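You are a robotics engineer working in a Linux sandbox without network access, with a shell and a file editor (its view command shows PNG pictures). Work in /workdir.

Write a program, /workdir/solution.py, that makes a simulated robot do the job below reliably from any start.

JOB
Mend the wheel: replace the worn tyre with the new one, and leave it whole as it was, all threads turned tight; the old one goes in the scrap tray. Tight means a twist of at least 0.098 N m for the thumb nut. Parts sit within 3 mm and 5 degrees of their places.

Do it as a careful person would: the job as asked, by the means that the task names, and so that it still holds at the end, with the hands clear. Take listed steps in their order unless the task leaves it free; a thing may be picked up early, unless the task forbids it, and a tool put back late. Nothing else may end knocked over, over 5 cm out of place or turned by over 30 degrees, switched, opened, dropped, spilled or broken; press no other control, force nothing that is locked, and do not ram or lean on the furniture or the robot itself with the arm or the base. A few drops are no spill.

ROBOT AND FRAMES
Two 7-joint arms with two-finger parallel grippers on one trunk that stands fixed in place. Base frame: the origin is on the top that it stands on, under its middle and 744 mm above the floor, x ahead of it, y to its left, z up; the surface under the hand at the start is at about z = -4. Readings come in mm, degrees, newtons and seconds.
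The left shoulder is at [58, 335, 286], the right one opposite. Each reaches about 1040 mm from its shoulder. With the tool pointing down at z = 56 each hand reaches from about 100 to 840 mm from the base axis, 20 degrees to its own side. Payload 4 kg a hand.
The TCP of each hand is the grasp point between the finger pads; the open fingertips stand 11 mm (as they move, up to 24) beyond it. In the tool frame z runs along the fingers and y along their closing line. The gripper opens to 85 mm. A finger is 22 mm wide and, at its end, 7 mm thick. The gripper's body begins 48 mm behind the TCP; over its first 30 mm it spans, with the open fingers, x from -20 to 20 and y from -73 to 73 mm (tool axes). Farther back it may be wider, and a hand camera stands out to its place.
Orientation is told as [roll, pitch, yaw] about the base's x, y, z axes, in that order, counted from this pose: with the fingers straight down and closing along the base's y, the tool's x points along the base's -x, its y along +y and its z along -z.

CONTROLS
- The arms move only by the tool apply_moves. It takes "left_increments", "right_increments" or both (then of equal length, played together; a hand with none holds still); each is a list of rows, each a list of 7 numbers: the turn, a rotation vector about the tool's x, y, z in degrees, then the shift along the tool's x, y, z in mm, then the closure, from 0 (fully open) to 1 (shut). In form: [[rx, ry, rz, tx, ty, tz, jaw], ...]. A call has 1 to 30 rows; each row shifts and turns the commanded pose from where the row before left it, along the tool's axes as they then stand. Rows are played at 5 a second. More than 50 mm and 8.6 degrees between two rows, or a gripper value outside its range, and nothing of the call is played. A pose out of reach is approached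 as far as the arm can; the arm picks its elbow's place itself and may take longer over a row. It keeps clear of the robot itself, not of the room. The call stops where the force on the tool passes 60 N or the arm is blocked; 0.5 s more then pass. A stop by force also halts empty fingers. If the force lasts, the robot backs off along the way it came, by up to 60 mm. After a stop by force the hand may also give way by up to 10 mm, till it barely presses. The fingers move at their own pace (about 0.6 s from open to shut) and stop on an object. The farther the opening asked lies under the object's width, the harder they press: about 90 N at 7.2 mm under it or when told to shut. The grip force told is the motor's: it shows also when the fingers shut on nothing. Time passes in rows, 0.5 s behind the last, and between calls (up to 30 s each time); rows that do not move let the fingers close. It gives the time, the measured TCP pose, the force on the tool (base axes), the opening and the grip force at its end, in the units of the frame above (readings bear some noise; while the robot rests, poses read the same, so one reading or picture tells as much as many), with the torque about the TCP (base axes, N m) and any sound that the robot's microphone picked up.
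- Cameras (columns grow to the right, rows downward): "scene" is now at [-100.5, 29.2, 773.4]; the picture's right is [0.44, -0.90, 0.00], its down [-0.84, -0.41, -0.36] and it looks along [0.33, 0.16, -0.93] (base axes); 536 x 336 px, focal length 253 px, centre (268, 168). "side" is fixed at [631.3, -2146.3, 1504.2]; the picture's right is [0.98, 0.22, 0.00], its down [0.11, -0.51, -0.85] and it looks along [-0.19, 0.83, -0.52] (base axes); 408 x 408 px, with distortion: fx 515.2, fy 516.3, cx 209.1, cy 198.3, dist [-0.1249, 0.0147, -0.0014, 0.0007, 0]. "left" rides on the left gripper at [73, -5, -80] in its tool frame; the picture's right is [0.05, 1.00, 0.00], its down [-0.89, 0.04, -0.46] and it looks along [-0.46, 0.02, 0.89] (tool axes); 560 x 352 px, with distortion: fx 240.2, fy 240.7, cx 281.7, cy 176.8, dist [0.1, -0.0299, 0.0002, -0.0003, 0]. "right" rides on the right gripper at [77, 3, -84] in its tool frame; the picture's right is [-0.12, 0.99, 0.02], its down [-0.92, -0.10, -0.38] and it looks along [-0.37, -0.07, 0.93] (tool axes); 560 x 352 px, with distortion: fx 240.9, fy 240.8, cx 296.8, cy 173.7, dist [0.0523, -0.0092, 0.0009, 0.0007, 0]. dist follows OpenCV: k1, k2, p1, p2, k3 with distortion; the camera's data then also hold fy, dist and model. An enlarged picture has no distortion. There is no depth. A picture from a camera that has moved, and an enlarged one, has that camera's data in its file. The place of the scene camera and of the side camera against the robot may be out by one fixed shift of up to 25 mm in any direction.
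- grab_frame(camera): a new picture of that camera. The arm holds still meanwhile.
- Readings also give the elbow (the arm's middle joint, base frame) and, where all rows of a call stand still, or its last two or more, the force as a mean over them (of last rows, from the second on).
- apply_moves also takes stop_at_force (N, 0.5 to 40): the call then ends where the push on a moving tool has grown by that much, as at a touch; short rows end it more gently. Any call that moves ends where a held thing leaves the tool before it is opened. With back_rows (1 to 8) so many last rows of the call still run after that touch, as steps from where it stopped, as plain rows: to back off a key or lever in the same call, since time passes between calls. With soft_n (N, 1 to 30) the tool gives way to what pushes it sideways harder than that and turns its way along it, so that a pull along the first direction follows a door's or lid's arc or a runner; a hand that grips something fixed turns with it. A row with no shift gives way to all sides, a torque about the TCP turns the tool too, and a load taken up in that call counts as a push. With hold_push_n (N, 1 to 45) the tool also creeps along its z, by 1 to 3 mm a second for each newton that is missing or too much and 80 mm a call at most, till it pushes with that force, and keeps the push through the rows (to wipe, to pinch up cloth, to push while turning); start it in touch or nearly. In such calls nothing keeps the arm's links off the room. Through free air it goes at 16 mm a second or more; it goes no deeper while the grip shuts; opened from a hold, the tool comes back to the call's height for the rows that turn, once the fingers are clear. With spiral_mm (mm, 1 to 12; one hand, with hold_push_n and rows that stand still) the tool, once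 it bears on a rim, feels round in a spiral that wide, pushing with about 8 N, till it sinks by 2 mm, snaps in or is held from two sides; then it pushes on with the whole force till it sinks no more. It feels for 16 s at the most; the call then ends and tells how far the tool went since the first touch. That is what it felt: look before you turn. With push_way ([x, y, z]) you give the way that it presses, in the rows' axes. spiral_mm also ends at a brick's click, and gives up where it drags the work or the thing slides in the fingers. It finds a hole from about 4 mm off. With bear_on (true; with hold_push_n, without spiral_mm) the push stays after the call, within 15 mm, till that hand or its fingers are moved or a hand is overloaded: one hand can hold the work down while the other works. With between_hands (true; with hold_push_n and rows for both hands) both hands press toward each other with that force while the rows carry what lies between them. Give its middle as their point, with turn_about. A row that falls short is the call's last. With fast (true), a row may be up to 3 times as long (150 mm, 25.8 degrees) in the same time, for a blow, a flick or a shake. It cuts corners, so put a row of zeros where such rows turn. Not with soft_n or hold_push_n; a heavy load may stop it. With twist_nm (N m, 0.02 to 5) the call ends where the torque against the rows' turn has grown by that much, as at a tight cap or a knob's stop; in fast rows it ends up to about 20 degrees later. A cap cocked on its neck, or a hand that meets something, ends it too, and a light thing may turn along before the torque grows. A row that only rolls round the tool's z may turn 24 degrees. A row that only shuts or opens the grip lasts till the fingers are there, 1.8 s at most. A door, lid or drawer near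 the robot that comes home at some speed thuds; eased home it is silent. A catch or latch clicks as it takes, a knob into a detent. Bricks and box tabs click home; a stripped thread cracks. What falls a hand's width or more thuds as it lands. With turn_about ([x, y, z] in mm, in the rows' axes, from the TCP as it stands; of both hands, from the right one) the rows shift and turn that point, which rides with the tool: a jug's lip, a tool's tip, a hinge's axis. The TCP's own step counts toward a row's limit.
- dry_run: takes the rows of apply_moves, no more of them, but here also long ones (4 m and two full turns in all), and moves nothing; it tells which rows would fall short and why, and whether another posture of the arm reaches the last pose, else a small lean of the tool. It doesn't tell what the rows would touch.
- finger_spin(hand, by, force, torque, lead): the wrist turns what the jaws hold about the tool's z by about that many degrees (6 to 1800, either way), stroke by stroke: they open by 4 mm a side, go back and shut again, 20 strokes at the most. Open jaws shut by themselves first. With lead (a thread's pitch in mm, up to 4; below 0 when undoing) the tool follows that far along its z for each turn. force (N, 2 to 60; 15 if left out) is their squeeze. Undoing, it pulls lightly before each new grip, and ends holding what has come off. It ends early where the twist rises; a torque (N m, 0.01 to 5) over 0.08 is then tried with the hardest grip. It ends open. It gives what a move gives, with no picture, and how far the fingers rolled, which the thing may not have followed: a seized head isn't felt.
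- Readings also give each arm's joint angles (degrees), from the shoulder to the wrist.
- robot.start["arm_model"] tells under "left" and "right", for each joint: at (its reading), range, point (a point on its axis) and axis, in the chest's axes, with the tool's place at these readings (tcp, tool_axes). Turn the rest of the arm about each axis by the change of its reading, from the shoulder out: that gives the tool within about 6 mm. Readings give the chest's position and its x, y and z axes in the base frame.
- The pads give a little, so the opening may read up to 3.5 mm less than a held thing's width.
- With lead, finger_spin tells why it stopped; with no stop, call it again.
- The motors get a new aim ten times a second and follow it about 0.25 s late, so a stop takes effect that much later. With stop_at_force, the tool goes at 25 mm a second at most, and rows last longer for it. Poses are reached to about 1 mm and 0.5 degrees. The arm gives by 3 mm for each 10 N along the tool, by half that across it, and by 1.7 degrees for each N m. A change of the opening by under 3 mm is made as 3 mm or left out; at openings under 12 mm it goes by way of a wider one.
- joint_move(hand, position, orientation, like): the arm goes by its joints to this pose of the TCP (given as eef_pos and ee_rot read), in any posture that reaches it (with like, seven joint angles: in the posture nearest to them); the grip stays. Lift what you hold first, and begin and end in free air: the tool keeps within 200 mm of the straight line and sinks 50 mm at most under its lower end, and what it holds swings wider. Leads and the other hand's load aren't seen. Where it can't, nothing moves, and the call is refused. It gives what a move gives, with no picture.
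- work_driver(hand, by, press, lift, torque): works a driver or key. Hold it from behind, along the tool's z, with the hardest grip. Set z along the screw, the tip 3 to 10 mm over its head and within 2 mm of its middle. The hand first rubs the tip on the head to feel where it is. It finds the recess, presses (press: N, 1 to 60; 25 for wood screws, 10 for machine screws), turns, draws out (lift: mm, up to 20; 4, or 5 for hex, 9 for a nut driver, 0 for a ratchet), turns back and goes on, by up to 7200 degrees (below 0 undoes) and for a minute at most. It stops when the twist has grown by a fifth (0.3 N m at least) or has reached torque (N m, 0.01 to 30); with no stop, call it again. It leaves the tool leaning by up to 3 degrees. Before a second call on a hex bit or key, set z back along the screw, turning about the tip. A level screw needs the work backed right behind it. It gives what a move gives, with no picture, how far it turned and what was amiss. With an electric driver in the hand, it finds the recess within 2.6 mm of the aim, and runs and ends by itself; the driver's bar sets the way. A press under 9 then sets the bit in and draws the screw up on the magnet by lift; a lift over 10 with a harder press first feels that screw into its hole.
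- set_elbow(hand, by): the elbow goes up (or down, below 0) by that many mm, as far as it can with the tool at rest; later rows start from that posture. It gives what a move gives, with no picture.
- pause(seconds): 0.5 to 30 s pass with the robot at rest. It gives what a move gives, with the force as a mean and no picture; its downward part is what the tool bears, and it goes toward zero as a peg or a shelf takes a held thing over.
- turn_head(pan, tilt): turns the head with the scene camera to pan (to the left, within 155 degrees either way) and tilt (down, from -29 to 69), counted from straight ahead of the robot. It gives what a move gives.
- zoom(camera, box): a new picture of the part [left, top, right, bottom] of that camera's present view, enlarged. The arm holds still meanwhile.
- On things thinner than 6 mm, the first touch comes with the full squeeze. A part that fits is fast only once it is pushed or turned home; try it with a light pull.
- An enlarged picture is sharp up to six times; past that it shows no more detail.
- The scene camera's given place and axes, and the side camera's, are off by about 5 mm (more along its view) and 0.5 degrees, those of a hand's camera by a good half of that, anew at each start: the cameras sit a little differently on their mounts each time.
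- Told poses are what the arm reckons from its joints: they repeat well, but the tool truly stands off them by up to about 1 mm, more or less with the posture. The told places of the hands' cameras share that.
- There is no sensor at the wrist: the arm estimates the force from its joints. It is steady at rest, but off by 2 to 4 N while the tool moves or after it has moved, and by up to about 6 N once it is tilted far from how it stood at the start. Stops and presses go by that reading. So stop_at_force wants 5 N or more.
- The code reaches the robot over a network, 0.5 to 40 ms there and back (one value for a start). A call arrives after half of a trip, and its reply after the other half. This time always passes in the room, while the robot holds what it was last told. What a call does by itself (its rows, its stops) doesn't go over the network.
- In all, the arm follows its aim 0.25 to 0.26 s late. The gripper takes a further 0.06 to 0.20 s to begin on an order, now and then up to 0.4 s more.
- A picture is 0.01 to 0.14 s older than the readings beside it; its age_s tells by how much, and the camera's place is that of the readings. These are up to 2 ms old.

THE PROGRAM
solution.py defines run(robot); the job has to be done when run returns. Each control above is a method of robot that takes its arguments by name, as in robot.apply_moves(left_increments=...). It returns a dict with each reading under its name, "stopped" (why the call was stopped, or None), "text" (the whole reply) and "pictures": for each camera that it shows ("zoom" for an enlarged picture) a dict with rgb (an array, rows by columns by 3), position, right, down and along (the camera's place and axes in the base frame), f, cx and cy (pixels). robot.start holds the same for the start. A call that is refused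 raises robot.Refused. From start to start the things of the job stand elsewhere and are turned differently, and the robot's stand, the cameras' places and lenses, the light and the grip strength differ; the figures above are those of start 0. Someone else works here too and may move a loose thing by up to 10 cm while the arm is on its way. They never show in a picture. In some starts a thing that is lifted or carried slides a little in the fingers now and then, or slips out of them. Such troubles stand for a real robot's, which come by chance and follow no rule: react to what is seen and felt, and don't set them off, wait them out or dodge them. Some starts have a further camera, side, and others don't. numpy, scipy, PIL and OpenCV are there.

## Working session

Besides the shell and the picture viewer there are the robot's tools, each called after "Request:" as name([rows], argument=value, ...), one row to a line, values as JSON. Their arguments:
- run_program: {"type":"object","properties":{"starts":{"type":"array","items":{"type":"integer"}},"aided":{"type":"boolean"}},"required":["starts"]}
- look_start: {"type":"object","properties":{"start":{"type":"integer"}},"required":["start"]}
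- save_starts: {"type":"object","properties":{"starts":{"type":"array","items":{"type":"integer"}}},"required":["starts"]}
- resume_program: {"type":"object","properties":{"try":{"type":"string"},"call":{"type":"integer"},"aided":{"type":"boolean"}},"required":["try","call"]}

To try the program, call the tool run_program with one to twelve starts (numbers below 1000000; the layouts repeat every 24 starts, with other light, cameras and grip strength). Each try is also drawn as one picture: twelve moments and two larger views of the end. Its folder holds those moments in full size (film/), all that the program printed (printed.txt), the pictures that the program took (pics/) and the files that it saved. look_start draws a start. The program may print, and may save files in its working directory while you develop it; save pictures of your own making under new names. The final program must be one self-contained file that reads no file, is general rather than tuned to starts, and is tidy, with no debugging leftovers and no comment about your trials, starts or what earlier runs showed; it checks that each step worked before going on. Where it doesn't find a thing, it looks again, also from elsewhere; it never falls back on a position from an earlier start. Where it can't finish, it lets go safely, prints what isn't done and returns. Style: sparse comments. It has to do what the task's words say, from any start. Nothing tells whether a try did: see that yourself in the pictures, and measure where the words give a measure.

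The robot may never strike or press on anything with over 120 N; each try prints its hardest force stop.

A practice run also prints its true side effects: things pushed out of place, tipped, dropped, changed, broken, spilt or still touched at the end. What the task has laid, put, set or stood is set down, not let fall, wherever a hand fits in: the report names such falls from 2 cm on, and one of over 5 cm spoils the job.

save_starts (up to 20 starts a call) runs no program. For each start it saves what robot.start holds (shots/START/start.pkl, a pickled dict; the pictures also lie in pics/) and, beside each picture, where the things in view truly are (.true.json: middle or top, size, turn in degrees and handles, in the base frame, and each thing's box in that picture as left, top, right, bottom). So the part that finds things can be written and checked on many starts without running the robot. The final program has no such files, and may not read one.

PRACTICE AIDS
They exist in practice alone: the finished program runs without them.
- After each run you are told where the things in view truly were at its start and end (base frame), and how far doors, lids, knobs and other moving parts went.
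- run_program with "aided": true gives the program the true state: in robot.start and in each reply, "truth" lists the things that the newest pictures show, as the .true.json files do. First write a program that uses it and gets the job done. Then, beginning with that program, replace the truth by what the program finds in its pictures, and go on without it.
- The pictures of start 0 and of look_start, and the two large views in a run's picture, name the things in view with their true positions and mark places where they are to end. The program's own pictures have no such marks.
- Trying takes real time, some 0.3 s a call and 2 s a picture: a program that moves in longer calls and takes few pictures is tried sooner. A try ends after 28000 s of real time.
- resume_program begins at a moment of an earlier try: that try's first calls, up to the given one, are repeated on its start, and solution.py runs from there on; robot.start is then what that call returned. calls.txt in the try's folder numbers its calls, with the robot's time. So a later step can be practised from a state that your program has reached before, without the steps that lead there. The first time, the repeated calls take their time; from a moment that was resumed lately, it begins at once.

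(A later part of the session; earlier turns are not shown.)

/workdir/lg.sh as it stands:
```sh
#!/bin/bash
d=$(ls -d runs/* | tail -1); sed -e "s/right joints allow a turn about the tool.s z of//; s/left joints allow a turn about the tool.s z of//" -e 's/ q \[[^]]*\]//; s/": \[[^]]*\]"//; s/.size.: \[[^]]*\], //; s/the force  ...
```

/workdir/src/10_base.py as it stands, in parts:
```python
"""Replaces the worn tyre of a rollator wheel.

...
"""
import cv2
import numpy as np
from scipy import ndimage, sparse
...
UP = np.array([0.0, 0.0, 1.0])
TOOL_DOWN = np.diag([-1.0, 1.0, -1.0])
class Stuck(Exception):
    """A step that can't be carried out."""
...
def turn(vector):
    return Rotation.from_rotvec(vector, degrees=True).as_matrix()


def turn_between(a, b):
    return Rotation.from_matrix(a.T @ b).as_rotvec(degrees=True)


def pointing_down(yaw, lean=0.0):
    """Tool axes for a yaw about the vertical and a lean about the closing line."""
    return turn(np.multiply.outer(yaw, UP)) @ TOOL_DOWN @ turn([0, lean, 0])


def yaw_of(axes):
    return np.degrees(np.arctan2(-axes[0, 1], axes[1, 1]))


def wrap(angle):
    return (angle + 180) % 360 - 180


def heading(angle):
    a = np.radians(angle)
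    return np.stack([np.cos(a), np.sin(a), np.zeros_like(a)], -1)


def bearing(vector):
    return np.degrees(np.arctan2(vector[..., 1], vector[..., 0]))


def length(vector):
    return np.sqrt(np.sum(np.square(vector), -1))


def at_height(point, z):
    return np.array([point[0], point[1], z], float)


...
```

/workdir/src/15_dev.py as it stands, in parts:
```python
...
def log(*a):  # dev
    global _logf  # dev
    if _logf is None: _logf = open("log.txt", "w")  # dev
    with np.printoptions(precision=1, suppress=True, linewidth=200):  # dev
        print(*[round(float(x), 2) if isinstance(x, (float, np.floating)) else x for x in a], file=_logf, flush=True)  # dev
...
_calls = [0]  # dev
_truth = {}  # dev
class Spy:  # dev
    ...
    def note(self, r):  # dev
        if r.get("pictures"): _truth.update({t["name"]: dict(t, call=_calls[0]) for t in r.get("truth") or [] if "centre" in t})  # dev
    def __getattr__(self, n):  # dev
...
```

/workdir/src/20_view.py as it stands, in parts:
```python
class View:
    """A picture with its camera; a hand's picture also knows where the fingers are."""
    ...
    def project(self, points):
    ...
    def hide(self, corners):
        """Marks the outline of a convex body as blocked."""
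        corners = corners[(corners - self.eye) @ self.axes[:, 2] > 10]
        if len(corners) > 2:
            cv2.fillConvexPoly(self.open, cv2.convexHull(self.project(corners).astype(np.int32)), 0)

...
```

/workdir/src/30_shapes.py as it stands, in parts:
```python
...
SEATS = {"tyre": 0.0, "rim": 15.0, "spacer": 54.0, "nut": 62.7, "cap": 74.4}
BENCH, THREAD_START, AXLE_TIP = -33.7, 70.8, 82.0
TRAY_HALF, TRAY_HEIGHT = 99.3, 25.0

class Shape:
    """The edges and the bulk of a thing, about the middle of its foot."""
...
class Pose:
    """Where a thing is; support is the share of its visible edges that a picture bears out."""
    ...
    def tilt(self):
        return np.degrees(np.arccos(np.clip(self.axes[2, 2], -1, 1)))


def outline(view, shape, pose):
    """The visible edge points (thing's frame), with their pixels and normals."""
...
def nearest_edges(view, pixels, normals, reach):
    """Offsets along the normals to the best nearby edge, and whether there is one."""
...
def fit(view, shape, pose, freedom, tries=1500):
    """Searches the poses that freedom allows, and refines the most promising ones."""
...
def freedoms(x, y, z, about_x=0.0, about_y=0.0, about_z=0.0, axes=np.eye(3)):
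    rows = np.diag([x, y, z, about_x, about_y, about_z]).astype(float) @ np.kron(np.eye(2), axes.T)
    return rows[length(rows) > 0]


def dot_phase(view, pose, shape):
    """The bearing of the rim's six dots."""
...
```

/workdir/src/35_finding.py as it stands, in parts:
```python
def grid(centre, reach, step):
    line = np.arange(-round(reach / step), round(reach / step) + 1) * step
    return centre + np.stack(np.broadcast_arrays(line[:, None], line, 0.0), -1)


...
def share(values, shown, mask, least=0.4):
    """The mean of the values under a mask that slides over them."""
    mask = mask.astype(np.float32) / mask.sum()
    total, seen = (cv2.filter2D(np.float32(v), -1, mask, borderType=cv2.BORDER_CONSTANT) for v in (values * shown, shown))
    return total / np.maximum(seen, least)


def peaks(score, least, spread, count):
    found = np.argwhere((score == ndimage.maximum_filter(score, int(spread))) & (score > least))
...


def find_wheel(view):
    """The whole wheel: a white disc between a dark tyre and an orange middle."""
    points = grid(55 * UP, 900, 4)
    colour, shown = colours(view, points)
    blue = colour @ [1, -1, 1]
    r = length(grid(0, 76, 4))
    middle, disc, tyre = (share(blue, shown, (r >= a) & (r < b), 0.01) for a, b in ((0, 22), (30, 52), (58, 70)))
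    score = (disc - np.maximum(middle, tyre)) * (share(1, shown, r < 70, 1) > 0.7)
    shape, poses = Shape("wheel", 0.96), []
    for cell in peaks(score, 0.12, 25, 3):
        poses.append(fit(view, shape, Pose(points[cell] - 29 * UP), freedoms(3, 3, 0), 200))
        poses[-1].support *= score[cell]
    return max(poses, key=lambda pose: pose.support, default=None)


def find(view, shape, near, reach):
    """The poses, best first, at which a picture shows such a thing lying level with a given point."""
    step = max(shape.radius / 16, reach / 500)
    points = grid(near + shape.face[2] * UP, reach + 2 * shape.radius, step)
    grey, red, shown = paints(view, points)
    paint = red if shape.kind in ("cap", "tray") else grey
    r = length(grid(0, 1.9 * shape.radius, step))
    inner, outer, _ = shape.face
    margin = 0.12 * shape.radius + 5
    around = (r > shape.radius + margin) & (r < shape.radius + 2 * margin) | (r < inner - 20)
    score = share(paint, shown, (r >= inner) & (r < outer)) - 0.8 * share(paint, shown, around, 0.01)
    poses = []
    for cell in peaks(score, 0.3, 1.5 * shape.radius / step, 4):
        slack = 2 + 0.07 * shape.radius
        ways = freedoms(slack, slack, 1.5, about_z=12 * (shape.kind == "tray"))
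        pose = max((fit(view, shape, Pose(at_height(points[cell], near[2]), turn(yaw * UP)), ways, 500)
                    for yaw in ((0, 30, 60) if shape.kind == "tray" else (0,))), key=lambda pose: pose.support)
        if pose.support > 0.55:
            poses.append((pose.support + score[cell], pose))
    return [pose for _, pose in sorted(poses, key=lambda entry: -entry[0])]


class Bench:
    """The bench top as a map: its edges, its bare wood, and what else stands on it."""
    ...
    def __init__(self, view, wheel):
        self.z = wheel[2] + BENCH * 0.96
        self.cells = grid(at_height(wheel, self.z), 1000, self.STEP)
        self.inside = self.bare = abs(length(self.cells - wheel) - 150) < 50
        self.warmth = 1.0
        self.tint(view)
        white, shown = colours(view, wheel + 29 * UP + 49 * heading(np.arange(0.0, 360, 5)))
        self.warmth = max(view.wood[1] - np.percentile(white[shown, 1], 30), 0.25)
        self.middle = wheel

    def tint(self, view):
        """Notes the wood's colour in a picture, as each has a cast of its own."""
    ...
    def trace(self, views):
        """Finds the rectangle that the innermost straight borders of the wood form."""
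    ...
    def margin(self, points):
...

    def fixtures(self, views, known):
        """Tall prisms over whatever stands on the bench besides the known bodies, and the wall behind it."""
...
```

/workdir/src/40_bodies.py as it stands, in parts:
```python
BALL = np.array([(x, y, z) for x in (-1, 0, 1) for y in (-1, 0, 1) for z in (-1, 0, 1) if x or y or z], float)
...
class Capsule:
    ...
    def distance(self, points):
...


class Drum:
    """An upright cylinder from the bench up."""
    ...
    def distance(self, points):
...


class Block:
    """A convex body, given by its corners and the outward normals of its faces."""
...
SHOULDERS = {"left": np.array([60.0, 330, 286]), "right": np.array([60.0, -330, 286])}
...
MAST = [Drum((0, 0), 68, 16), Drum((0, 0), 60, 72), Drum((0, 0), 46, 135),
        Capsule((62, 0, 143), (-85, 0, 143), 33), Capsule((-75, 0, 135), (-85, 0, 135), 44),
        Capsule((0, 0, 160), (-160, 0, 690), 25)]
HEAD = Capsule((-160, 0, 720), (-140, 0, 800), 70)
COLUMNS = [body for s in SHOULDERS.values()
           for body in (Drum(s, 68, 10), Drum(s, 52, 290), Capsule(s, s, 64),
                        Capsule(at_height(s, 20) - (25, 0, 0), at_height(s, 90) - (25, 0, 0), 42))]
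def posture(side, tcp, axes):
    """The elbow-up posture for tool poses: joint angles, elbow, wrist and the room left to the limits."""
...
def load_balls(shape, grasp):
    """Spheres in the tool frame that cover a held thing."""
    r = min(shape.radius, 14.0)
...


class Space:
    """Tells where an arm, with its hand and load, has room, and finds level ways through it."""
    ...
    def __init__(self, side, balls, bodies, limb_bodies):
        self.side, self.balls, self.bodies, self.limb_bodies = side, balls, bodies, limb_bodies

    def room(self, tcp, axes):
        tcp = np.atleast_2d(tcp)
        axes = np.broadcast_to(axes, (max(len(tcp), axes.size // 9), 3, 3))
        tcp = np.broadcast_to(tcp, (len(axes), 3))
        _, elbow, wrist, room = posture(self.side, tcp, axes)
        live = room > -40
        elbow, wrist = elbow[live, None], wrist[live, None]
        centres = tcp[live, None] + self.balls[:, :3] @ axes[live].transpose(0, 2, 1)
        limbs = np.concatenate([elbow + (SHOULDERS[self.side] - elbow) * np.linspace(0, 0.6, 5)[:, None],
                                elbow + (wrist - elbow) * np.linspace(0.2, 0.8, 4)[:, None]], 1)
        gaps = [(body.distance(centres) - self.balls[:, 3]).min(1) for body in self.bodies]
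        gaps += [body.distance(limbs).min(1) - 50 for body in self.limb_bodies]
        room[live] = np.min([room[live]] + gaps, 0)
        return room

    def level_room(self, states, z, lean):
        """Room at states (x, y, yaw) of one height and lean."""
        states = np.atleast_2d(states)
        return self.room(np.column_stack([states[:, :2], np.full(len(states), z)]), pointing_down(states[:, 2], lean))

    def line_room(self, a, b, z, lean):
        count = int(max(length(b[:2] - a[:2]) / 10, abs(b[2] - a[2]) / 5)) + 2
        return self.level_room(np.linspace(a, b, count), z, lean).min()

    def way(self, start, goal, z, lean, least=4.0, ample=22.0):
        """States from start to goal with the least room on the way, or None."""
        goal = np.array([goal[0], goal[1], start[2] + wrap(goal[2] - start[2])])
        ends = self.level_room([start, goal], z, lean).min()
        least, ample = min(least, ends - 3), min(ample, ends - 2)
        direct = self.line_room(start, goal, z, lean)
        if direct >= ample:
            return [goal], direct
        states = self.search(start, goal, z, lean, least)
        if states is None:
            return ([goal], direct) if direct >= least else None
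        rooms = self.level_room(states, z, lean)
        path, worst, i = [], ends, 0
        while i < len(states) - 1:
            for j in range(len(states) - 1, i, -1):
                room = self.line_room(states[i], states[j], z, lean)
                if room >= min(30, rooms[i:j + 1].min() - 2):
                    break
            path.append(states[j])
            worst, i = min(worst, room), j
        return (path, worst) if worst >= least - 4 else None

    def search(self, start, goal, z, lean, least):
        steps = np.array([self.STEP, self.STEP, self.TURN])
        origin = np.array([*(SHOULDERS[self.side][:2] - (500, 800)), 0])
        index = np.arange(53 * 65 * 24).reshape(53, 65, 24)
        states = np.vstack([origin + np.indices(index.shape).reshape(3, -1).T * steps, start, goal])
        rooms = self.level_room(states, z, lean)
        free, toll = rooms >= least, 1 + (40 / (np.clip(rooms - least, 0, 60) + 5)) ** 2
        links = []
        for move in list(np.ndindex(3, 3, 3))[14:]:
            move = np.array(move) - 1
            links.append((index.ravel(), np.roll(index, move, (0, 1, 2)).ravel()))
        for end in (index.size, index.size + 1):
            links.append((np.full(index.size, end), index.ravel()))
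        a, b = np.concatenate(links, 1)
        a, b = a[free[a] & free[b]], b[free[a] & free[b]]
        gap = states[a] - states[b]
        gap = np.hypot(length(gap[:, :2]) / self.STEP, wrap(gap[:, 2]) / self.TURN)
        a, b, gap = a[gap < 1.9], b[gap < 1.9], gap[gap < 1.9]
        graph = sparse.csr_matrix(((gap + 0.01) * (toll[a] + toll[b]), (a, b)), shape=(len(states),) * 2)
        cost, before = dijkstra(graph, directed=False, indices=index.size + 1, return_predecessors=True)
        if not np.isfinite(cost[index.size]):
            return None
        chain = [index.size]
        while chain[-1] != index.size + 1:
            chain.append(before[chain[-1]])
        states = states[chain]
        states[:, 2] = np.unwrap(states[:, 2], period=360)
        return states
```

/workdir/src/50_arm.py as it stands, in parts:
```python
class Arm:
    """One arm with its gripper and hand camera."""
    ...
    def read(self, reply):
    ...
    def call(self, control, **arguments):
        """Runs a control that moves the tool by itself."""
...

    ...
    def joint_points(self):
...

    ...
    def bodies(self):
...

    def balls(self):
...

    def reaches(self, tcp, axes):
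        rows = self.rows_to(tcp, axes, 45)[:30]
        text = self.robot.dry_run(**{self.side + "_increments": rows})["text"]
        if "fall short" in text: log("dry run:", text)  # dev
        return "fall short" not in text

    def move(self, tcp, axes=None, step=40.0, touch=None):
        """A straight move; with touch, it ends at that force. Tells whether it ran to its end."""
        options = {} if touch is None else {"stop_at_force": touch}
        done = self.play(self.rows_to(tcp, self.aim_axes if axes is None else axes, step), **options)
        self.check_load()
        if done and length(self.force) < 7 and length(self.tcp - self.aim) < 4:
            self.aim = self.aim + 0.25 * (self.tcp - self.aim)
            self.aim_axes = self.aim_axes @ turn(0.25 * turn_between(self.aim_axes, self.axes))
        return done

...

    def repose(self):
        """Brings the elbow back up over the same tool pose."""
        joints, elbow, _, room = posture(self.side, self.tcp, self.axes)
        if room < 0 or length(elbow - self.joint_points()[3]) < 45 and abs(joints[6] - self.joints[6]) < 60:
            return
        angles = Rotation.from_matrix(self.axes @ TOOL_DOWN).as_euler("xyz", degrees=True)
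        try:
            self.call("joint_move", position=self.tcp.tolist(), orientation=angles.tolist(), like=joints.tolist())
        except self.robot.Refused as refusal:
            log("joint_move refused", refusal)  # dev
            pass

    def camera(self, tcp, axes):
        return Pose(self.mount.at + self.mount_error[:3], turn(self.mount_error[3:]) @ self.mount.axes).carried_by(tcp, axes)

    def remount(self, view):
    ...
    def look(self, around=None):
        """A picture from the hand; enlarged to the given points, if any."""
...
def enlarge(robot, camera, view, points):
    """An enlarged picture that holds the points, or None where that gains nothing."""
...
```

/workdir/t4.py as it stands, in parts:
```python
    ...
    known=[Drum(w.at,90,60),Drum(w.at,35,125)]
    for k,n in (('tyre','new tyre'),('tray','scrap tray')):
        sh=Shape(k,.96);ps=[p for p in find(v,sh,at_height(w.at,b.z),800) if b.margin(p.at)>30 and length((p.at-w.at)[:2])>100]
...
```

```bash
cd /workdir && grep -h "finger_spin\|spin(" dev/e[1-8].py dev/x0.py | cut -c1-200; for r in 005 006 007 009 010 011 013; do echo == $r; grep -h -i "spin\|rolled\|stroke" runs/${r}_*/log.txt runs/${r}_*/printed.txt 2>/dev/null| sed -e "s/right joints allow a turn about the tool.s z of//" | cut -c1-420 | head -7; done
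```

```text
        a.take(robot.finger_spin(hand='right',by=-360,lead=-1.5,torque=0.5));a.show('spin');r=a.zoom([180,140,380,266]);print(T(r,'thumb nut'))
        r=a.take(robot.finger_spin(hand='right',by=-360,lead=-1.25));a.show('spin');print(time.time()-t);r=a.zoom([180,170,380,296]);print(T(r,'thumb nut'))
        r=a.take(robot.finger_spin(hand='right',by=1800,lead=1.25,torque=0.15));a.show('spin');tr('thumb nut','outer rim','axle spacer')
        r=a.take(robot.finger_spin(hand='right',by=90,lead=1.25,torque=tq));a.show(tq);tr('thumb nut')
== 005
spin t 69.9 [154.9, 134.9, 117.7] [-0.7, 0.3, -30.0] F [-1.3, -1.3, -0.2] T [0.09, -0.09, 0.01] op 46.9 0.1 q [61, 38, -27, 95, 20, 52, 54] None ['fingers rolled: -360.0', 'strokes: 4'] []
spin t 111.3 [154.9, 135.2, 118.8] [-0.7, 0.0, -30.0] F [-0.1, -3.3, 2.1] T [0.32, 0.16, -0.02] op 47.3 0.0 q [59, 39, -31, 95, 23, 54, 52] None ['fingers rolled: -360.0', 'strokes: 4'] []
spin t 151.5 [154.6, 135.2, 120.5] [-0.9, -0.6, -29.6] F [-0.5, -0.7, -1.5] T [0.03, 0.05, -0.18] op 47.3 0.0 q [58, 39, -32, 94, 25, 55, 51] None ['fingers rolled: -360.0', 'strokes: 4'] []
spin t 193.2 [154.4, 135.1, 122.5] [-0.5, -0.9, -29.1] F [-0.2, -0.4, 0.9] T [0.07, 0.01, -0.07] op 46.9 0.1 q [58, 39, -33, 95, 26, 55, 50] None ['fingers rolled: -360.0', 'strokes: 4'] []
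== 006
spin t 234.5 [154.0, 135.2, 124.4] [0.0, -0.9, -28.9] F [-2.9, -1.8, 3.0] T [0.35, -0.37, -0.2] op 46.9 0.2 q [58, 39, -34, 95, 26, 55, 50] None ['fingers rolled: -360.0', 'strokes: 4'] []
spin t 275.6 [154.5, 134.8, 126.0] [0.1, -0.6, -28.5] F [-0.1, -2.0, 1.4] T [0.33, -0.04, -0.15] op 46.9 0.1 q [57, 39, -34, 95, 26, 54, 50] None ['fingers rolled: -360.0', 'strokes: 4'] []
spin t 300.4 [154.3, 134.2, 131.8] [-0.1, -0.4, 111.7] F [-1.5, 0.7, 0.9] T [-0.06, -0.07, -0.06] op 31.2 77.8 q [42, 53, -68, 95, 52, 69, 170] it has come off its thread and is still held ['fingers rolled: -320.0', 'strokes: 3', 'stopped: it has come off its thread and is still held'] []
== 007
== 009
== 010
spin t 551.6 [154.8, 134.9, 134.0] [0.0, -0.2, -30.2] F [-0.7, -1.8, 0.7] T [0.4, 0.06, -0.06] op 0.0 62.5 q [44, 49, -62, 94, 47, 66, 32] ['fingers rolled: 0.0', 'strokes: 0', 'stopped: the jaws are shut, and hold nothing'] []
0.15 t 553.6 [154.8, 134.9, 134.0] [0.0, -0.2, -30.2] F [-0.7, -1.7, 0.6] T [0.39, 0.08, -0.08] op 0.0 63.2 q [44, 49, -62, 94, 47, 66, 32] ['fingers rolled: 0.0', 'strokes: 0', 'stopped: the jaws are shut, and hold nothing'] []
0.2 t 555.6 [154.8, 134.9, 134.0] [0.0, -0.2, -30.2] F [-0.7, -1.6, 0.7] T [0.37, 0.09, -0.08] op 0.0 62.4 q [44, 49, -62, 94, 47, 66, 32] ['fingers rolled: 0.0', 'strokes: 0', 'stopped: the jaws are shut, and hold nothing'] []
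0.3 t 557.6 [154.8, 134.9, 134.0] [0.0, -0.2, -30.2] F [-0.7, -1.8, 0.7] T [0.4, 0.08, -0.06] op 0.0 61.5 q [44, 49, -62, 94, 47, 66, 32] ['fingers rolled: 0.0', 'strokes: 0', 'stopped: the jaws are shut, and hold nothing'] []
0.45 t 559.7 [154.8, 134.9, 134.0] [0.0, -0.2, -30.2] F [-0.6, -1.7, 0.6] T [0.37, 0.09, -0.06] op 0.0 62.7 q [44, 49, -62, 94, 47, 66, 32] ['fingers rolled: 0.0', 'strokes: 0', 'stopped: the jaws are shut, and hold nothing'] []
0.7 t 561.7 [154.8, 134.9, 134.0] [0.0, -0.2, -30.2] F [-0.5, -1.8, 0.6] T [0.39, 0.1, -0.05] op 0.0 62.7 q [44, 49, -62, 94, 47, 66, 32] ['fingers rolled: 0.0', 'strokes: 0', 'stopped: the jaws are shut, and hold nothing'] []
1.0 t 563.7 [154.8, 134.9, 134.0] [0.0, -0.2, -30.2] F [-0.4, -1.7, 0.5] T [0.38, 0.12, -0.07] op 0.0 62.3 q [44, 49, -62, 94, 47, 66, 32] ['fingers rolled: 0.0', 'strokes: 0', 'stopped: the jaws are shut, and hold nothing'] []
== 011
spin t 617.8 [154.9, 134.6, 119.1] [0.8, 0.2, 69.5] F [-1.0, -1.1, 1.6] T [0.23, 0.02, -0.12] op 49.9 0.1 q [96, 36, 28, 97, -21, 52, -170] ['fingers rolled: 980.0', 'strokes: 6'] []
spin t 659.2 [154.4, 135.2, 118.3] [0.4, -0.4, 130.8] F [-1.1, 0.1, 2.4] T [-0.08, -0.03, -0.04] op 49.9 0.1 q [88, 35, 16, 97, -12, 50, -117] ['fingers rolled: 322.0', 'strokes: 4', 'stopped: the twist at the wrist rose to the torque asked for'] []
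0.15 t 670.9 [154.4, 135.2, 118.4] [0.3, -0.4, 128.7] F [-2.1, -0.7, 1.4] T [0.08, -0.2, -0.05] op 48.8 0.0 q [89, 35, 16, 97, -12, 50, -118] ['fingers rolled: 2.0', 'strokes: 2', 'stopped: the twist at the wrist rose to the torque asked for'] []
0.2 t 682.4 [154.5, 135.0, 118.6] [0.2, -0.5, 126.2] F [-1.9, -0.7, 1.5] T [0.04, -0.11, -0.11] op 49.3 0.1 q [89, 35, 17, 97, -13, 50, -120] ['fingers rolled: 2.0', 'strokes: 2', 'stopped: the twist at the wrist rose to the torque asked for'] []
0.3 t 694.2 [154.6, 134.9, 118.7] [0.0, -0.6, 121.9] F [-1.6, -0.8, -0.9] T [0.0, -0.12, -0.06] op 49.3 0.1 q [90, 34, 18, 98, -14, 50, -124] ['fingers rolled: 2.0', 'strokes: 2', 'stopped: the twist at the wrist rose to the torque asked for'] []
0.45 t 706.1 [154.4, 134.8, 118.9] [-0.1, -0.6, 116.6] F [-1.7, -2.2, 0.5] T [0.35, -0.22, -0.23] op 49.5 0.0 q [91, 34, 19, 98, -15, 50, -129] ['fingers rolled: 2.0', 'strokes: 2', 'stopped: the twist at the wrist rose to the torque asked for'] []
0.7 t 718.4 [154.4, 135.3, 119.1] [0.1, -0.7, 98.7] F [-0.2, -0.2, 0.5] T [-0.05, 0.08, -0.16] op 49.3 0.0 q [94, 35, 24, 98, -18, 50, -143] ['fingers rolled: 11.0', 'strokes: 2', 'stopped: the twist at the wrist rose to the torque asked for'] []
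== 013
```

```bash
cd /workdir && python3 - <<'E'
s=open('src/40_bodies.py').read()
s=s.replace('''        Capsule((0, 0, 160), (-160, 0, 690), 25)]
HEAD = Capsule((-160, 0, 720), (-140, 0, 800), 70)''','''        Capsule((0, 0, 160), (-130, 0, 590), 28)]
HEAD = [Capsule((-130, 0, 590), (-160, 0, 690), 28), Capsule((-160, 0, 720), (-140, 0, 800), 70)]''')
s=s.replace('''        self.side, self.balls, self.bodies, self.limb_bodies = side, balls, bodies, limb_bodies

    def room(self, tcp, axes):
        tcp = np.atleast_2d(tcp)
        axes = np.broadcast_to(axes, (max(len(tcp), axes.size // 9), 3, 3))
        tcp = np.broadcast_to(tcp, (len(axes), 3))
        _, elbow, wrist, room = posture(self.side, tcp, axes)
        live = room > -40
        elbow, wrist = elbow[live, None], wrist[live, None]
        centres = tcp[live, None] + self.balls[:, :3] @ axes[live].transpose(0, 2, 1)
        limbs = np.concatenate([elbow + (SHOULDERS[self.side] - elbow) * np.linspace(0, 0.6, 5)[:, None],
                                elbow + (wrist - elbow) * np.linspace(0.2, 0.8, 4)[:, None]], 1)
        gaps = [(body.distance(centres) - self.balls[:, 3]).min(1) for body in self.bodies]
        gaps += [body.distance(limbs).min(1) - 50 for body in self.limb_bodies]
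        room[live] = np.min([room[live]] + gaps, 0)
        return room
''','''        self.side, self.balls, self.bodies, self.limb_bodies = side, balls, bodies, limb_bodies
        self.allowance = np.zeros((1 + len(bodies) + len(limb_bodies), 1))

    def gaps(self, tcp, axes):
        """For each pose, the room to the arm's limits and then to each body; 60 stands for plenty."""
        tcp = np.atleast_2d(tcp)
        axes = np.broadcast_to(axes, (max(len(tcp), axes.size // 9), 3, 3))
        tcp = np.broadcast_to(tcp, (len(axes), 3))
        gaps = np.full((len(self.allowance), len(tcp)), 60.0)
        _, elbow, wrist, gaps[0] = posture(self.side, tcp, axes)
        live = np.flatnonzero(gaps[0] > -40)
        elbow, wrist = elbow[live, None], wrist[live, None]
        centres = tcp[live, None] + self.balls[:, :3] @ axes[live].transpose(0, 2, 1)
        limbs = np.concatenate([elbow + (SHOULDERS[self.side] - elbow) * np.linspace(0, 0.6, 5)[:, None],
                                elbow + (wrist - elbow) * np.linspace(0.2, 0.8, 4)[:, None]], 1)
        checks = [(body, centres, self.balls[:, 3]) for body in self.bodies] + [(body, limbs, 50) for body in self.limb_bodies]
        for row, (body, points, radii) in zip(gaps[1:], checks):
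            near = body.distance(points[:, 0]) < 340
            row[live[near]] = (body.distance(points[near]) - radii).min(1)
        return gaps

    def room(self, tcp, axes):
        return (self.gaps(tcp, axes) + self.allowance).min(0)

    def excuse(self, tcp, axes):
        """Accepts how near a pose is to things, so that a way out of it can be found."""
        self.allowance = np.maximum(self.allowance, 9 - self.gaps(tcp, axes))
''')
a=s.index('    def way(self');b=s.index('    def search(self')
s=s[:a]+'''    def shaft_room(self, state, heights, leans):
        """The least room while height and lean change on the spot."""
        return min(self.level_room(state, z, lean)[0] for z, lean in zip(np.linspace(*heights, 6), np.linspace(*leans, 6)))

    def route(self, start, goal, heights, leans, levels):
        """Tool poses that lead up or down to one of the levels, along it and on to the goal, or None."""
        goal = np.array([goal[0], goal[1], start[2] + wrap(goal[2] - start[2])])
        ample = min(20, self.level_room(start, heights[0], leans[0])[0] - 3, self.level_room(goal, heights[1], leans[1])[0] - 3)
        options = [(z, lean, min(self.shaft_room(start, (heights[0], z), (leans[0], lean)),
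                                 self.shaft_room(goal, (z, heights[1]), (lean, leans[1]))))
                   for z in levels for lean in sorted(set(leans))]
        best, most = None, 2.0
        for planner in (self.straight_way, self.winding_way):
            for z, lean, ends in options:
                path, room = planner(start, goal, z, lean) if ends > most else (None, ends)
                if min(room, ends) > most:
                    most = min(room, ends)
                    best = [(at_height(state, z), state[2], lean) for state in [start, *path]]
                    best.append((at_height(goal, heights[1]), path[-1][2], leans[1]))
                    if most >= (ample if planner == self.straight_way else min(ample, 8)):
                        return best
        return best

    def straight_way(self, start, goal, z, lean):
        return [goal], self.line_room(start, goal, z, lean)

    def winding_way(self, start, goal, z, lean):
        states = self.search(start, goal, z, lean, 3.0)
        if states is None:
            return None, -np.inf
        rooms = self.level_room(states, z, lean)
        path, worst, i = [], np.inf, 0
        while i < len(states) - 1:
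            for j in range(len(states) - 1, i, -1):
                room = self.line_room(states[i], states[j], z, lean)
                if room >= min(30, rooms[i:j + 1].min() - 2):
                    break
            path.append(states[j])
            worst, i = min(worst, room), j
        return path, worst

'''+s[b:]
open('src/40_bodies.py','w').write(s)

s=open('src/50_arm.py').read()
a=s.index('    def repose(self');b=s.index('    def camera(self')
s=s[:a]+'''    def sweep(self, tcp, yaw, lean, begin):
        """A straight move that turns the long way, too, from the yaw it begins with."""
        start, leaning, legs = self.aim, self.lean(), int(abs(yaw - begin) // 150) + 1
        if length(tcp - start) < 0.5 and length(turn_between(self.aim_axes, pointing_down(yaw, lean))) < 0.5:
            return True
        return all(self.move(start + (tcp - start) * share,
                             pointing_down(begin + (yaw - begin) * share, leaning + (lean - leaning) * share),
                             step=40 if self.load is None else 28) for share in np.arange(1, legs + 1) / legs)

    def raise_elbow(self):
        if length(posture(self.side, self.tcp, self.axes)[1] - self.joint_points()[3]) > 75:
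            self.call("set_elbow", by=100)

    def repose(self):
        """Goes back to the plain elbow-up posture, if the joints have wandered far from it."""
        joints, _, _, room = posture(self.side, self.tcp, self.axes)
        if room > 0 and abs(joints - self.joints).max() > 45:
            angles = Rotation.from_matrix(self.axes @ TOOL_DOWN).as_euler("xyz", degrees=True)
            with suppress(self.robot.Refused):
                self.call("joint_move", position=self.tcp.tolist(), orientation=angles.tolist(), like=joints.tolist())

'''+s[b:]
a=s.index('    def reaches(self');b=s.index('    def move(self')
s=s[:a]+s[b:]
open('src/50_arm.py','w').write(s)
s=open('src/10_base.py').read()
s=s.replace('import cv2\n','from contextlib import suppress\n\nimport cv2\n')
open('src/10_base.py','w').write(s)
E
cat > src/60_scene.py <<'E'


class Thing:
    def __init__(self, name, kind, mounted=False):
        self.name, self.kind, self.mounted = name, kind, mounted
        self.shape, self.pose = Shape(kind, USUAL_SCALE), None

    def body(self, margin=0.0):
        return Drum(self.pose.at, self.shape.radius + margin, self.pose.at[2] + self.shape.height)


class Scene:
    """What is known of the bench and the things on it, and how the arms get about there."""

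    def __init__(self, robot):
        self.robot = robot
        self.arms = [Arm(robot, side) for side in SHOULDERS]
        self.resting = set()
        self.cap, self.nut = Thing("axle cap", "cap", True), Thing("thumb nut", "nut", True)
        self.spacer, self.rim = Thing("spacer", "spacer", True), Thing("outer rim", "rim", True)
        self.worn, self.new = Thing("worn tyre", "tyre", True), Thing("new tyre", "tyre")
        self.tray = Thing("scrap tray", "tray")
        self.things = [self.cap, self.nut, self.spacer, self.rim, self.worn, self.new, self.tray]
        self.hub = self.bench = self.wall = None
        self.scale, self.dots = USUAL_SCALE, None
        self.head_error = np.zeros(3)
        self.overviews, self.fixtures = [], []

    def on_axle(self, height):
        return self.hub + height * self.scale * UP

    def loose(self, but=()):
        return [thing for thing in self.things if thing.pose is not None and not thing.mounted and thing not in but
                and all(arm.load is not thing.shape for arm in self.arms)]

    def wheel_bodies(self, margin=0.0):
        top = 90 if self.cap.mounted else AXLE_TIP
        return [Drum(self.hub, radius * self.scale + margin, self.on_axle(height)[2]) for radius, height in ((77, 30), (27, top))]

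    def space(self, arm, ignore=(), balls=None, wheel=True, other=True):
        bench = self.bench
        tall = MAST + HEAD + [self.wall] + [body for a in self.arms if a is not arm and other for body in a.bodies()]
        ends = [Block([normal * (offset + 150)], [-normal]) for normal, offset in zip(bench.normals[2:], bench.offsets[2:])]
        low = [thing.body() for thing in self.loose(ignore)] + (self.wheel_bodies() if wheel else [])
        return Space(arm.side, arm.balls() if balls is None else balls, tall + COLUMNS + ends + self.fixtures + low, tall)

    def head_view(self, picture=None):
        view = View(picture or self.robot.grab_frame(camera="scene")["pictures"]["scene"])
        view.eye = view.eye + self.head_error
        for body in MAST + COLUMNS + self.arms[0].bodies() + self.arms[1].bodies():
            view.hide(body.corners)
        return view

    def face(self, point):
        self.robot.turn_head(pan=float(np.clip(bearing(point - (-160, 0, 0)), -150, 150)), tilt=67)
        return self.head_view()

    def look_round(self):
        return [self.face(1000 * heading(pan)) for pan in (-105.0, 105.0, 0.0)]

    def hand_view(self, arm, around=None):
        """A picture from the hand in which the robot and its load are blanked."""
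        view = arm.look(around)
        for body in MAST + COLUMNS:
            view.hide(body.corners)
        if arm.load is not None:
            for *centre, radius in load_balls(arm.load, arm.grasp):
                view.hide((centre + 1.3 * radius * BALL) @ view.tool.T + view.tcp)
        return self.bench.tint(view)

    def survey(self):
        """Finds the wheel, the bench and what stands on it with the head."""
        self.overviews = [self.head_view(self.robot.start["pictures"]["scene"])] + self.look_round()
        wheels = [(find_wheel(view), view) for view in self.overviews]
        wheel, view = max(wheels, key=lambda entry: entry[0].support if entry[0] else 0)
        if wheel is None or wheel.support < 0.1:
            raise Stuck("the wheel was not found")
        self.hub = wheel.at
        self.bench = Bench(view, self.hub)
        self.chart()

    def chart(self):
        """Maps the bench from the overviews."""
        self.bench.trace([self.bench.tint(view) for view in self.overviews])
        for view in self.overviews:
            self.bench.tint(view)
        self.fixtures = []
        for thing in (self.new, self.tray):
            if not thing.mounted and (thing.pose is None or not self.spot(thing, self.overviews, thing.pose.at, 40)):
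                self.spot(thing, self.overviews, self.hub, 800)
        known = self.wheel_bodies(15) + [thing.body(15) for thing in self.loose()]
        blocks, self.wall = self.bench.fixtures(self.overviews, known)
        self.fixtures = blocks[:1] + [block for block in blocks[1:] if all(
            length((block.corners.mean(0) - thing.pose.at)[:2]) > thing.shape.radius + 100 for thing in self.loose())]
        log("chart", self.hub, self.bench.offsets - self.bench.normals @ self.hub, [b.corners.mean(0)[:2].round() for b in self.fixtures])  # dev

    def plausible(self, thing, pose):
        if self.bench.margin(pose.at) < 0.4 * thing.shape.radius:
            return False
        rivals = [other.body() for other in self.loose([thing]) if other.kind == thing.kind]
        return all(body.distance(pose.at + UP) > 0.4 * thing.shape.radius - 10
                   for body in rivals + MAST + COLUMNS + [Drum(self.hub, 45, 60)] + self.fixtures[:1])

    def spot(self, thing, views, near, reach):
        """Looks for a thing on the bench in pictures; tells whether it was there."""
        near = at_height(near, self.bench.z)
        poses = [pose for view in views for pose in find(view, thing.shape, near, reach) if self.plausible(thing, pose)]
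        if poses:
            pose = max(poses, key=lambda pose: pose.support)
            keeps_turn = thing.pose is not None and thing is not self.tray
            thing.pose = Pose(at_height(pose.at, near[2]), thing.pose.axes if keeps_turn else pose.axes, pose.support)
        log("spot", thing.name, *([thing.pose.at, thing.pose.support, off(thing)] if poses else ["none"]))  # dev
        return bool(poses)

    def travel(self, arm, tcp, yaw, lean=0.0, ignore=()):
        """Takes the hand to a pose, clear of everything known."""
        for other in self.arms:
            if other is not arm and other not in self.resting:
                self.rest(other)
        self.resting.discard(arm)
        self.drive(arm, tcp, yaw, lean, ignore)

    def drive(self, arm, tcp, yaw, lean, ignore=()):
        for attempt in range(3):
            space = self.space(arm, ignore)
            if arm.load is None and space.gaps(arm.aim, arm.aim_axes)[1:].min() > (10 if attempt else 45):
                arm.repose()
            space.excuse(arm.aim, arm.aim_axes)
            space.excuse(tcp, pointing_down(yaw, lean))
            heights, begin = (arm.aim[2], tcp[2]), yaw_of(arm.aim_axes)
            hang = (space.balls[:, 3] - space.balls[:, :3] @ arm.aim_axes[2]).max()
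            levels = [max(heights), min(heights)] + [self.bench.z + hang + over for over in (80, 145, 220, 325)]
            levels = sorted((z for z in levels if z >= max(min(heights), self.bench.z + hang + 15)),
                            key=lambda z: round(abs(z - heights[0]) + abs(z - heights[1])))
            route = space.route(np.array([*arm.aim[:2], begin]), (*tcp[:2], yaw), heights, (round(arm.lean()), lean), levels)
            log("route", arm.side, *([np.r_[p, y, l].round() for p, y, l in route] if route else ["none", tcp, yaw, lean]))  # dev
            if route is None:
                break
            for point, turned, leaning in route:
                if not arm.sweep(point, turned, leaning, begin):
                    break
                begin = turned
                arm.raise_elbow()
            else:
                return
        raise Stuck(f"the {arm.side} arm found no way to its work")

    def unfold(self, arm):
        """Gets a hand from wherever it starts into the open, with its wrist well inside its range."""
        tcp = at_height(arm.aim, max(arm.aim[2], self.bench.z + 345))
        arm.move(tcp - self.wall.normals[0] * min(self.wall.distance(tcp) - 135, 0))
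        begin = yaw_of(arm.aim_axes)
        surplus = arm.joints[6] - np.clip(arm.joints[6], -90, 90)
        if abs(arm.joints[2]) > 40 or abs(posture(arm.side, arm.tcp, arm.axes)[0][6]) > 150:
            arm.sweep(arm.aim, begin + 1.3 * surplus * np.sign(SHOULDERS[arm.side][1]), 0, begin)
            arm.raise_elbow()
            arm.repose()

    def rest(self, arm):
        """Parks a hand high over its own end of the bench."""
        shoulder = SHOULDERS[arm.side]
        states = np.array([(*(shoulder + radius * heading(swing))[:2], swing + 180 + roll)
                           for swing in np.arange(-150.0, 151, 10) for radius in (380, 420) for roll in (-90, -45, 0, 45, 90)])
        z = self.bench.z + 345
        places = np.column_stack([states[:, :2], np.full(len(states), z)])
        merit = (3 * np.minimum(self.space(arm).level_room(states, z, 0), 28)
                 + 0.25 * np.minimum(places[:, 1] * np.sign(shoulder[1]), 680)
                 + 0.3 * np.minimum(self.bench.margin(places), 100) - 0.03 * length(places - arm.aim)
                 - 0.1 * abs(wrap(states[:, 2] + 180 - bearing(places - shoulder))))
        for best in np.argsort(-merit)[:24:6]:
            with suppress(Stuck):
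                self.drive(arm, places[best], states[best, 2], 0.0)
                self.resting.add(arm)
                return
        raise Stuck(f"the {arm.side} arm found no place to wait")

    def viewpoint(self, arm, point, height, unlike=(), leans=(0.0, -20.0)):
        """A tool pose (TCP, yaw, lean) from which the hand's camera sees a point well, or None."""
        places = np.repeat(grid(point + height * UP, 150, 25).reshape(-1, 3), 24, 0)
        yaws = np.resize(yaw_of(arm.aim_axes) + np.arange(-180.0, 180, 15), len(places))
        space = self.space(arm, other=False)
        for lean in leans:
            axes = pointing_down(yaws, lean)
            eyes = places + axes @ arm.mount.at
            rays = (point - eyes) / length(point - eyes)[:, None]
            askew = np.degrees(np.arccos(np.sum(rays * (axes @ [-0.31, 0, 0.95]), 1)))
            sight = point + (eyes - point)[:, None] * np.linspace(0.2, 0.9, 5)[:, None]
            room = space.room(places, axes)
            cost = askew + 0.06 * abs(yaws - yaw_of(arm.aim_axes)) - 0.5 * np.minimum(room, 30)
            cost += sum(0.5 * np.maximum(110 - abs(wrap(yaws - yaw)), 0) for yaw in unlike)
            usable = (room > 12) & (askew < 24) & (np.min([body.distance(sight).min(1) for body in MAST + COLUMNS], 0) > 5)
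            if usable.any():
                best = np.argmin(np.where(usable, cost, np.inf))
                return places[best], yaws[best], lean
        return None

    def visit(self, arm, point, height, **options):
        """Goes to look at a point; tells whether the arm could."""
        pose = self.viewpoint(arm, point, height, **options)
        if pose is not None:
            self.travel(arm, *pose)
        return pose is not None

    def search(self, thing):
        """Looks for a thing all over the bench, first with the head and then with the hands."""
        if self.spot(thing, [self.bench.tint(view) for view in self.look_round()], self.hub, 800):
            return
        last = self.hub if thing.pose is None else thing.pose.at
        points = grid(at_height(last, self.bench.z), 880, 220).reshape(-1, 3)
        points = points[self.bench.margin(points) > 0]
        for arm in sorted(self.arms, key=lambda arm: length(SHOULDERS[arm.side] - last)):
            covered = np.zeros(len(points), bool)
            for k in np.argsort(length(points - last)):
                covered[k] = self.visit(arm, points[k], 220)
                if covered[k] and self.spot(thing, [self.hand_view(arm)], points[k], 260):
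                    return
            points = points[~covered]
        raise Stuck(f"the {thing.name} was not found")

    def measure_wheel(self, arm):
        """Finds the wheel's place and size, and how the hand's camera sits, from several sides."""
        views, poses = [], []
        for height in (190, 125, 150, 110):
            unlike = [yaw_of(view.tool) for view in views[-2:]]
            if not self.visit(arm, self.on_axle(30), height, unlike=unlike, leans=(0.0,)):
                continue
            view = arm.look(self.on_axle(30) + 85 * heading(np.arange(0.0, 360, 30)) if views else None)
            wheel = find_wheel(view)
            if wheel is None or length((wheel.at - self.hub)[:2]) > 60:
                continue
            plain = Shape("wheel", self.scale)
            wheel = fit(view, plain, wheel, freedoms(4, 4, 7))
            dots = dot_phase(view, wheel, plain) if self.dots is None else self.dots
            wheel = fit(view, Shape("wheel", self.scale, dots), wheel, freedoms(3, 3, 5, about_z=3))
            log("wheel", wheel.at, wheel.support, dots, yaw_of(wheel.axes))  # dev
            if wheel.support > 0.5:
                self.hub, self.dots = wheel.at, dots + yaw_of(wheel.axes)
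                views.append(view)
                poses.append(wheel.at)
        if len(views) < 3:
            raise Stuck("the wheel could not be measured")
        self.adjust(arm, views, poses)

    def adjust(self, arm, views, places):
        """Fits the camera's seat and the wheel's place and size to the edges in all views together."""
        shape, edges = Shape("wheel", self.scale, self.dots), []
        for view, place in zip(views, places):
            points, pixels, normals, _ = outline(view, shape, Pose(place))
            offsets, found = nearest_edges(view, pixels, normals, 2.5)
            found &= points[:, 2] < 35
            edges.append((points[found] / self.scale, (pixels + offsets[:, None] * normals)[found], normals[found]))

        def misfit(state):
            arm.mount_error, self.hub, self.scale = state[:6], state[6:9], state[9]
            errors = [state[:6] / [3, 3, 0.3, 0.12, 0.12, 0.12]]
            for view, (points, pixels, normals), twist in zip(views, edges, state[10:]):
                arm.remount(view)
                errors.append(np.sum((view.project(self.hub + self.scale * points @ turn(twist * UP)) - pixels) * normals, 1))
            return np.hstack(errors)

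        state = np.array([*arm.mount_error, *self.hub, self.scale] + [0.0] * len(views))
        state = least_squares(misfit, least_squares(misfit, state).x, loss="soft_l1", f_scale=0.7).x
        log("adjust", state[:9], round(state[9] * 1000), np.median(abs(misfit(state))))  # dev
        if np.median(abs(misfit(state))) > 1.5 or not 0.8 < self.scale < 1.15:
            raise Stuck("the views of the wheel don't agree")

    def settle_sizes(self):
        """Carries the wheel's measures over to its parts, the bench and the head's camera."""
        for thing in self.things:
            thing.shape = Shape(thing.kind, self.scale, self.dots if thing is self.rim else None)
            if thing.mounted:
                thing.pose = Pose(self.on_axle(SEATS[thing.kind]))
        view = self.wheel_view
        wheel = fit(view, Shape("wheel", self.scale, self.dots), find_wheel(view) or Pose(self.bench.middle),
                    freedoms(3, 3, 14, axes=view.axes))
        self.head_error = self.hub - wheel.at
        log("head error", self.head_error, wheel.support)  # dev
        for view in self.overviews[:4]:
            view.eye = view.eye + self.head_error
        self.bench.lay_out(self.hub, self.on_axle(BENCH)[2])
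        self.chart()
E
python3 - <<'E'
s=open('/workdir/src/60_scene.py').read()
s=s.replace('''        self.bench = Bench(view, self.hub)
        self.chart()
''','''        self.bench = Bench(view, self.hub)
        self.wheel_view = self.head_view(enlarge(self.robot, "scene", self.face(self.hub), self.on_axle(30) + 95 * BALL))
        self.chart()
''').replace("self.hub = self.bench = self.wall = None","self.hub = self.bench = self.wall = self.wheel_view = None")
open('/workdir/src/60_scene.py','w').write(s)
s=open('/workdir/src/35_finding.py').read()
s=s.replace('''        self.z = wheel[2] + BENCH * 0.96
        self.cells = grid(at_height(wheel, self.z), 1000, self.STEP)
''','''        self.lay_out(wheel, wheel[2] + BENCH * USUAL_SCALE)
''').replace('''0.25)
        self.middle = wheel
''','''0.25)
        self.normals = self.offsets = None

    def lay_out(self, middle, z):
        self.middle, self.z = middle, z
        self.cells = grid(at_height(middle, z), 1000, self.STEP)
''').replace('Shape("wheel", 0.96)','Shape("wheel", USUAL_SCALE)')
s=s.replace('''        if pose.support > 0.55:
            poses.append((pose.support + score[cell], pose))
    return [pose for _, pose in sorted(poses, key=lambda entry: -entry[0])]''','''        if pose.support > 0.55:
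            poses.append(Pose(pose.at, pose.axes, (pose.support + score[cell]) / 2 * (0.7 + 0.3 * seen[cell])))
    return poses''').replace('''    poses = []
    for cell in peaks(score, 0.3''','''    seen, poses = share(1, shown, r < shape.radius, 1), []
    for cell in peaks(score, 0.3''').replace("The poses, best first, at which","The poses at which")
open('/workdir/src/35_finding.py','w').write(s)
s=open('/workdir/src/30_shapes.py').read()
s=s.replace("TRAY_HALF, TRAY_HEIGHT = 99.3, 25.0","TRAY_HALF, TRAY_HEIGHT, TRAY_FLOOR = 99.3, 25.0, 4.0\nUSUAL_SCALE = 0.96")
open('/workdir/src/30_shapes.py','w').write(s)
E
cat >> src/15_dev.py <<'E'
def off(thing, pose=None):  # dev
    t = _truth.get({"spacer": "axle spacer"}.get(thing.name, thing.name))  # dev
    if not t or t["call"] < _calls[0] - 1: return "-"  # dev
    p = pose or thing.pose  # dev
    c = p.place(UP * (15.5 * thing.shape.scale if thing.kind == "rim" else thing.shape.height / 2))  # dev
    return f"ERR{(c - t['centre']).round(1)} tilt {p.tilt():.1f}/{t.get('tilt')}"  # dev
E
```

```text
(no output)
```

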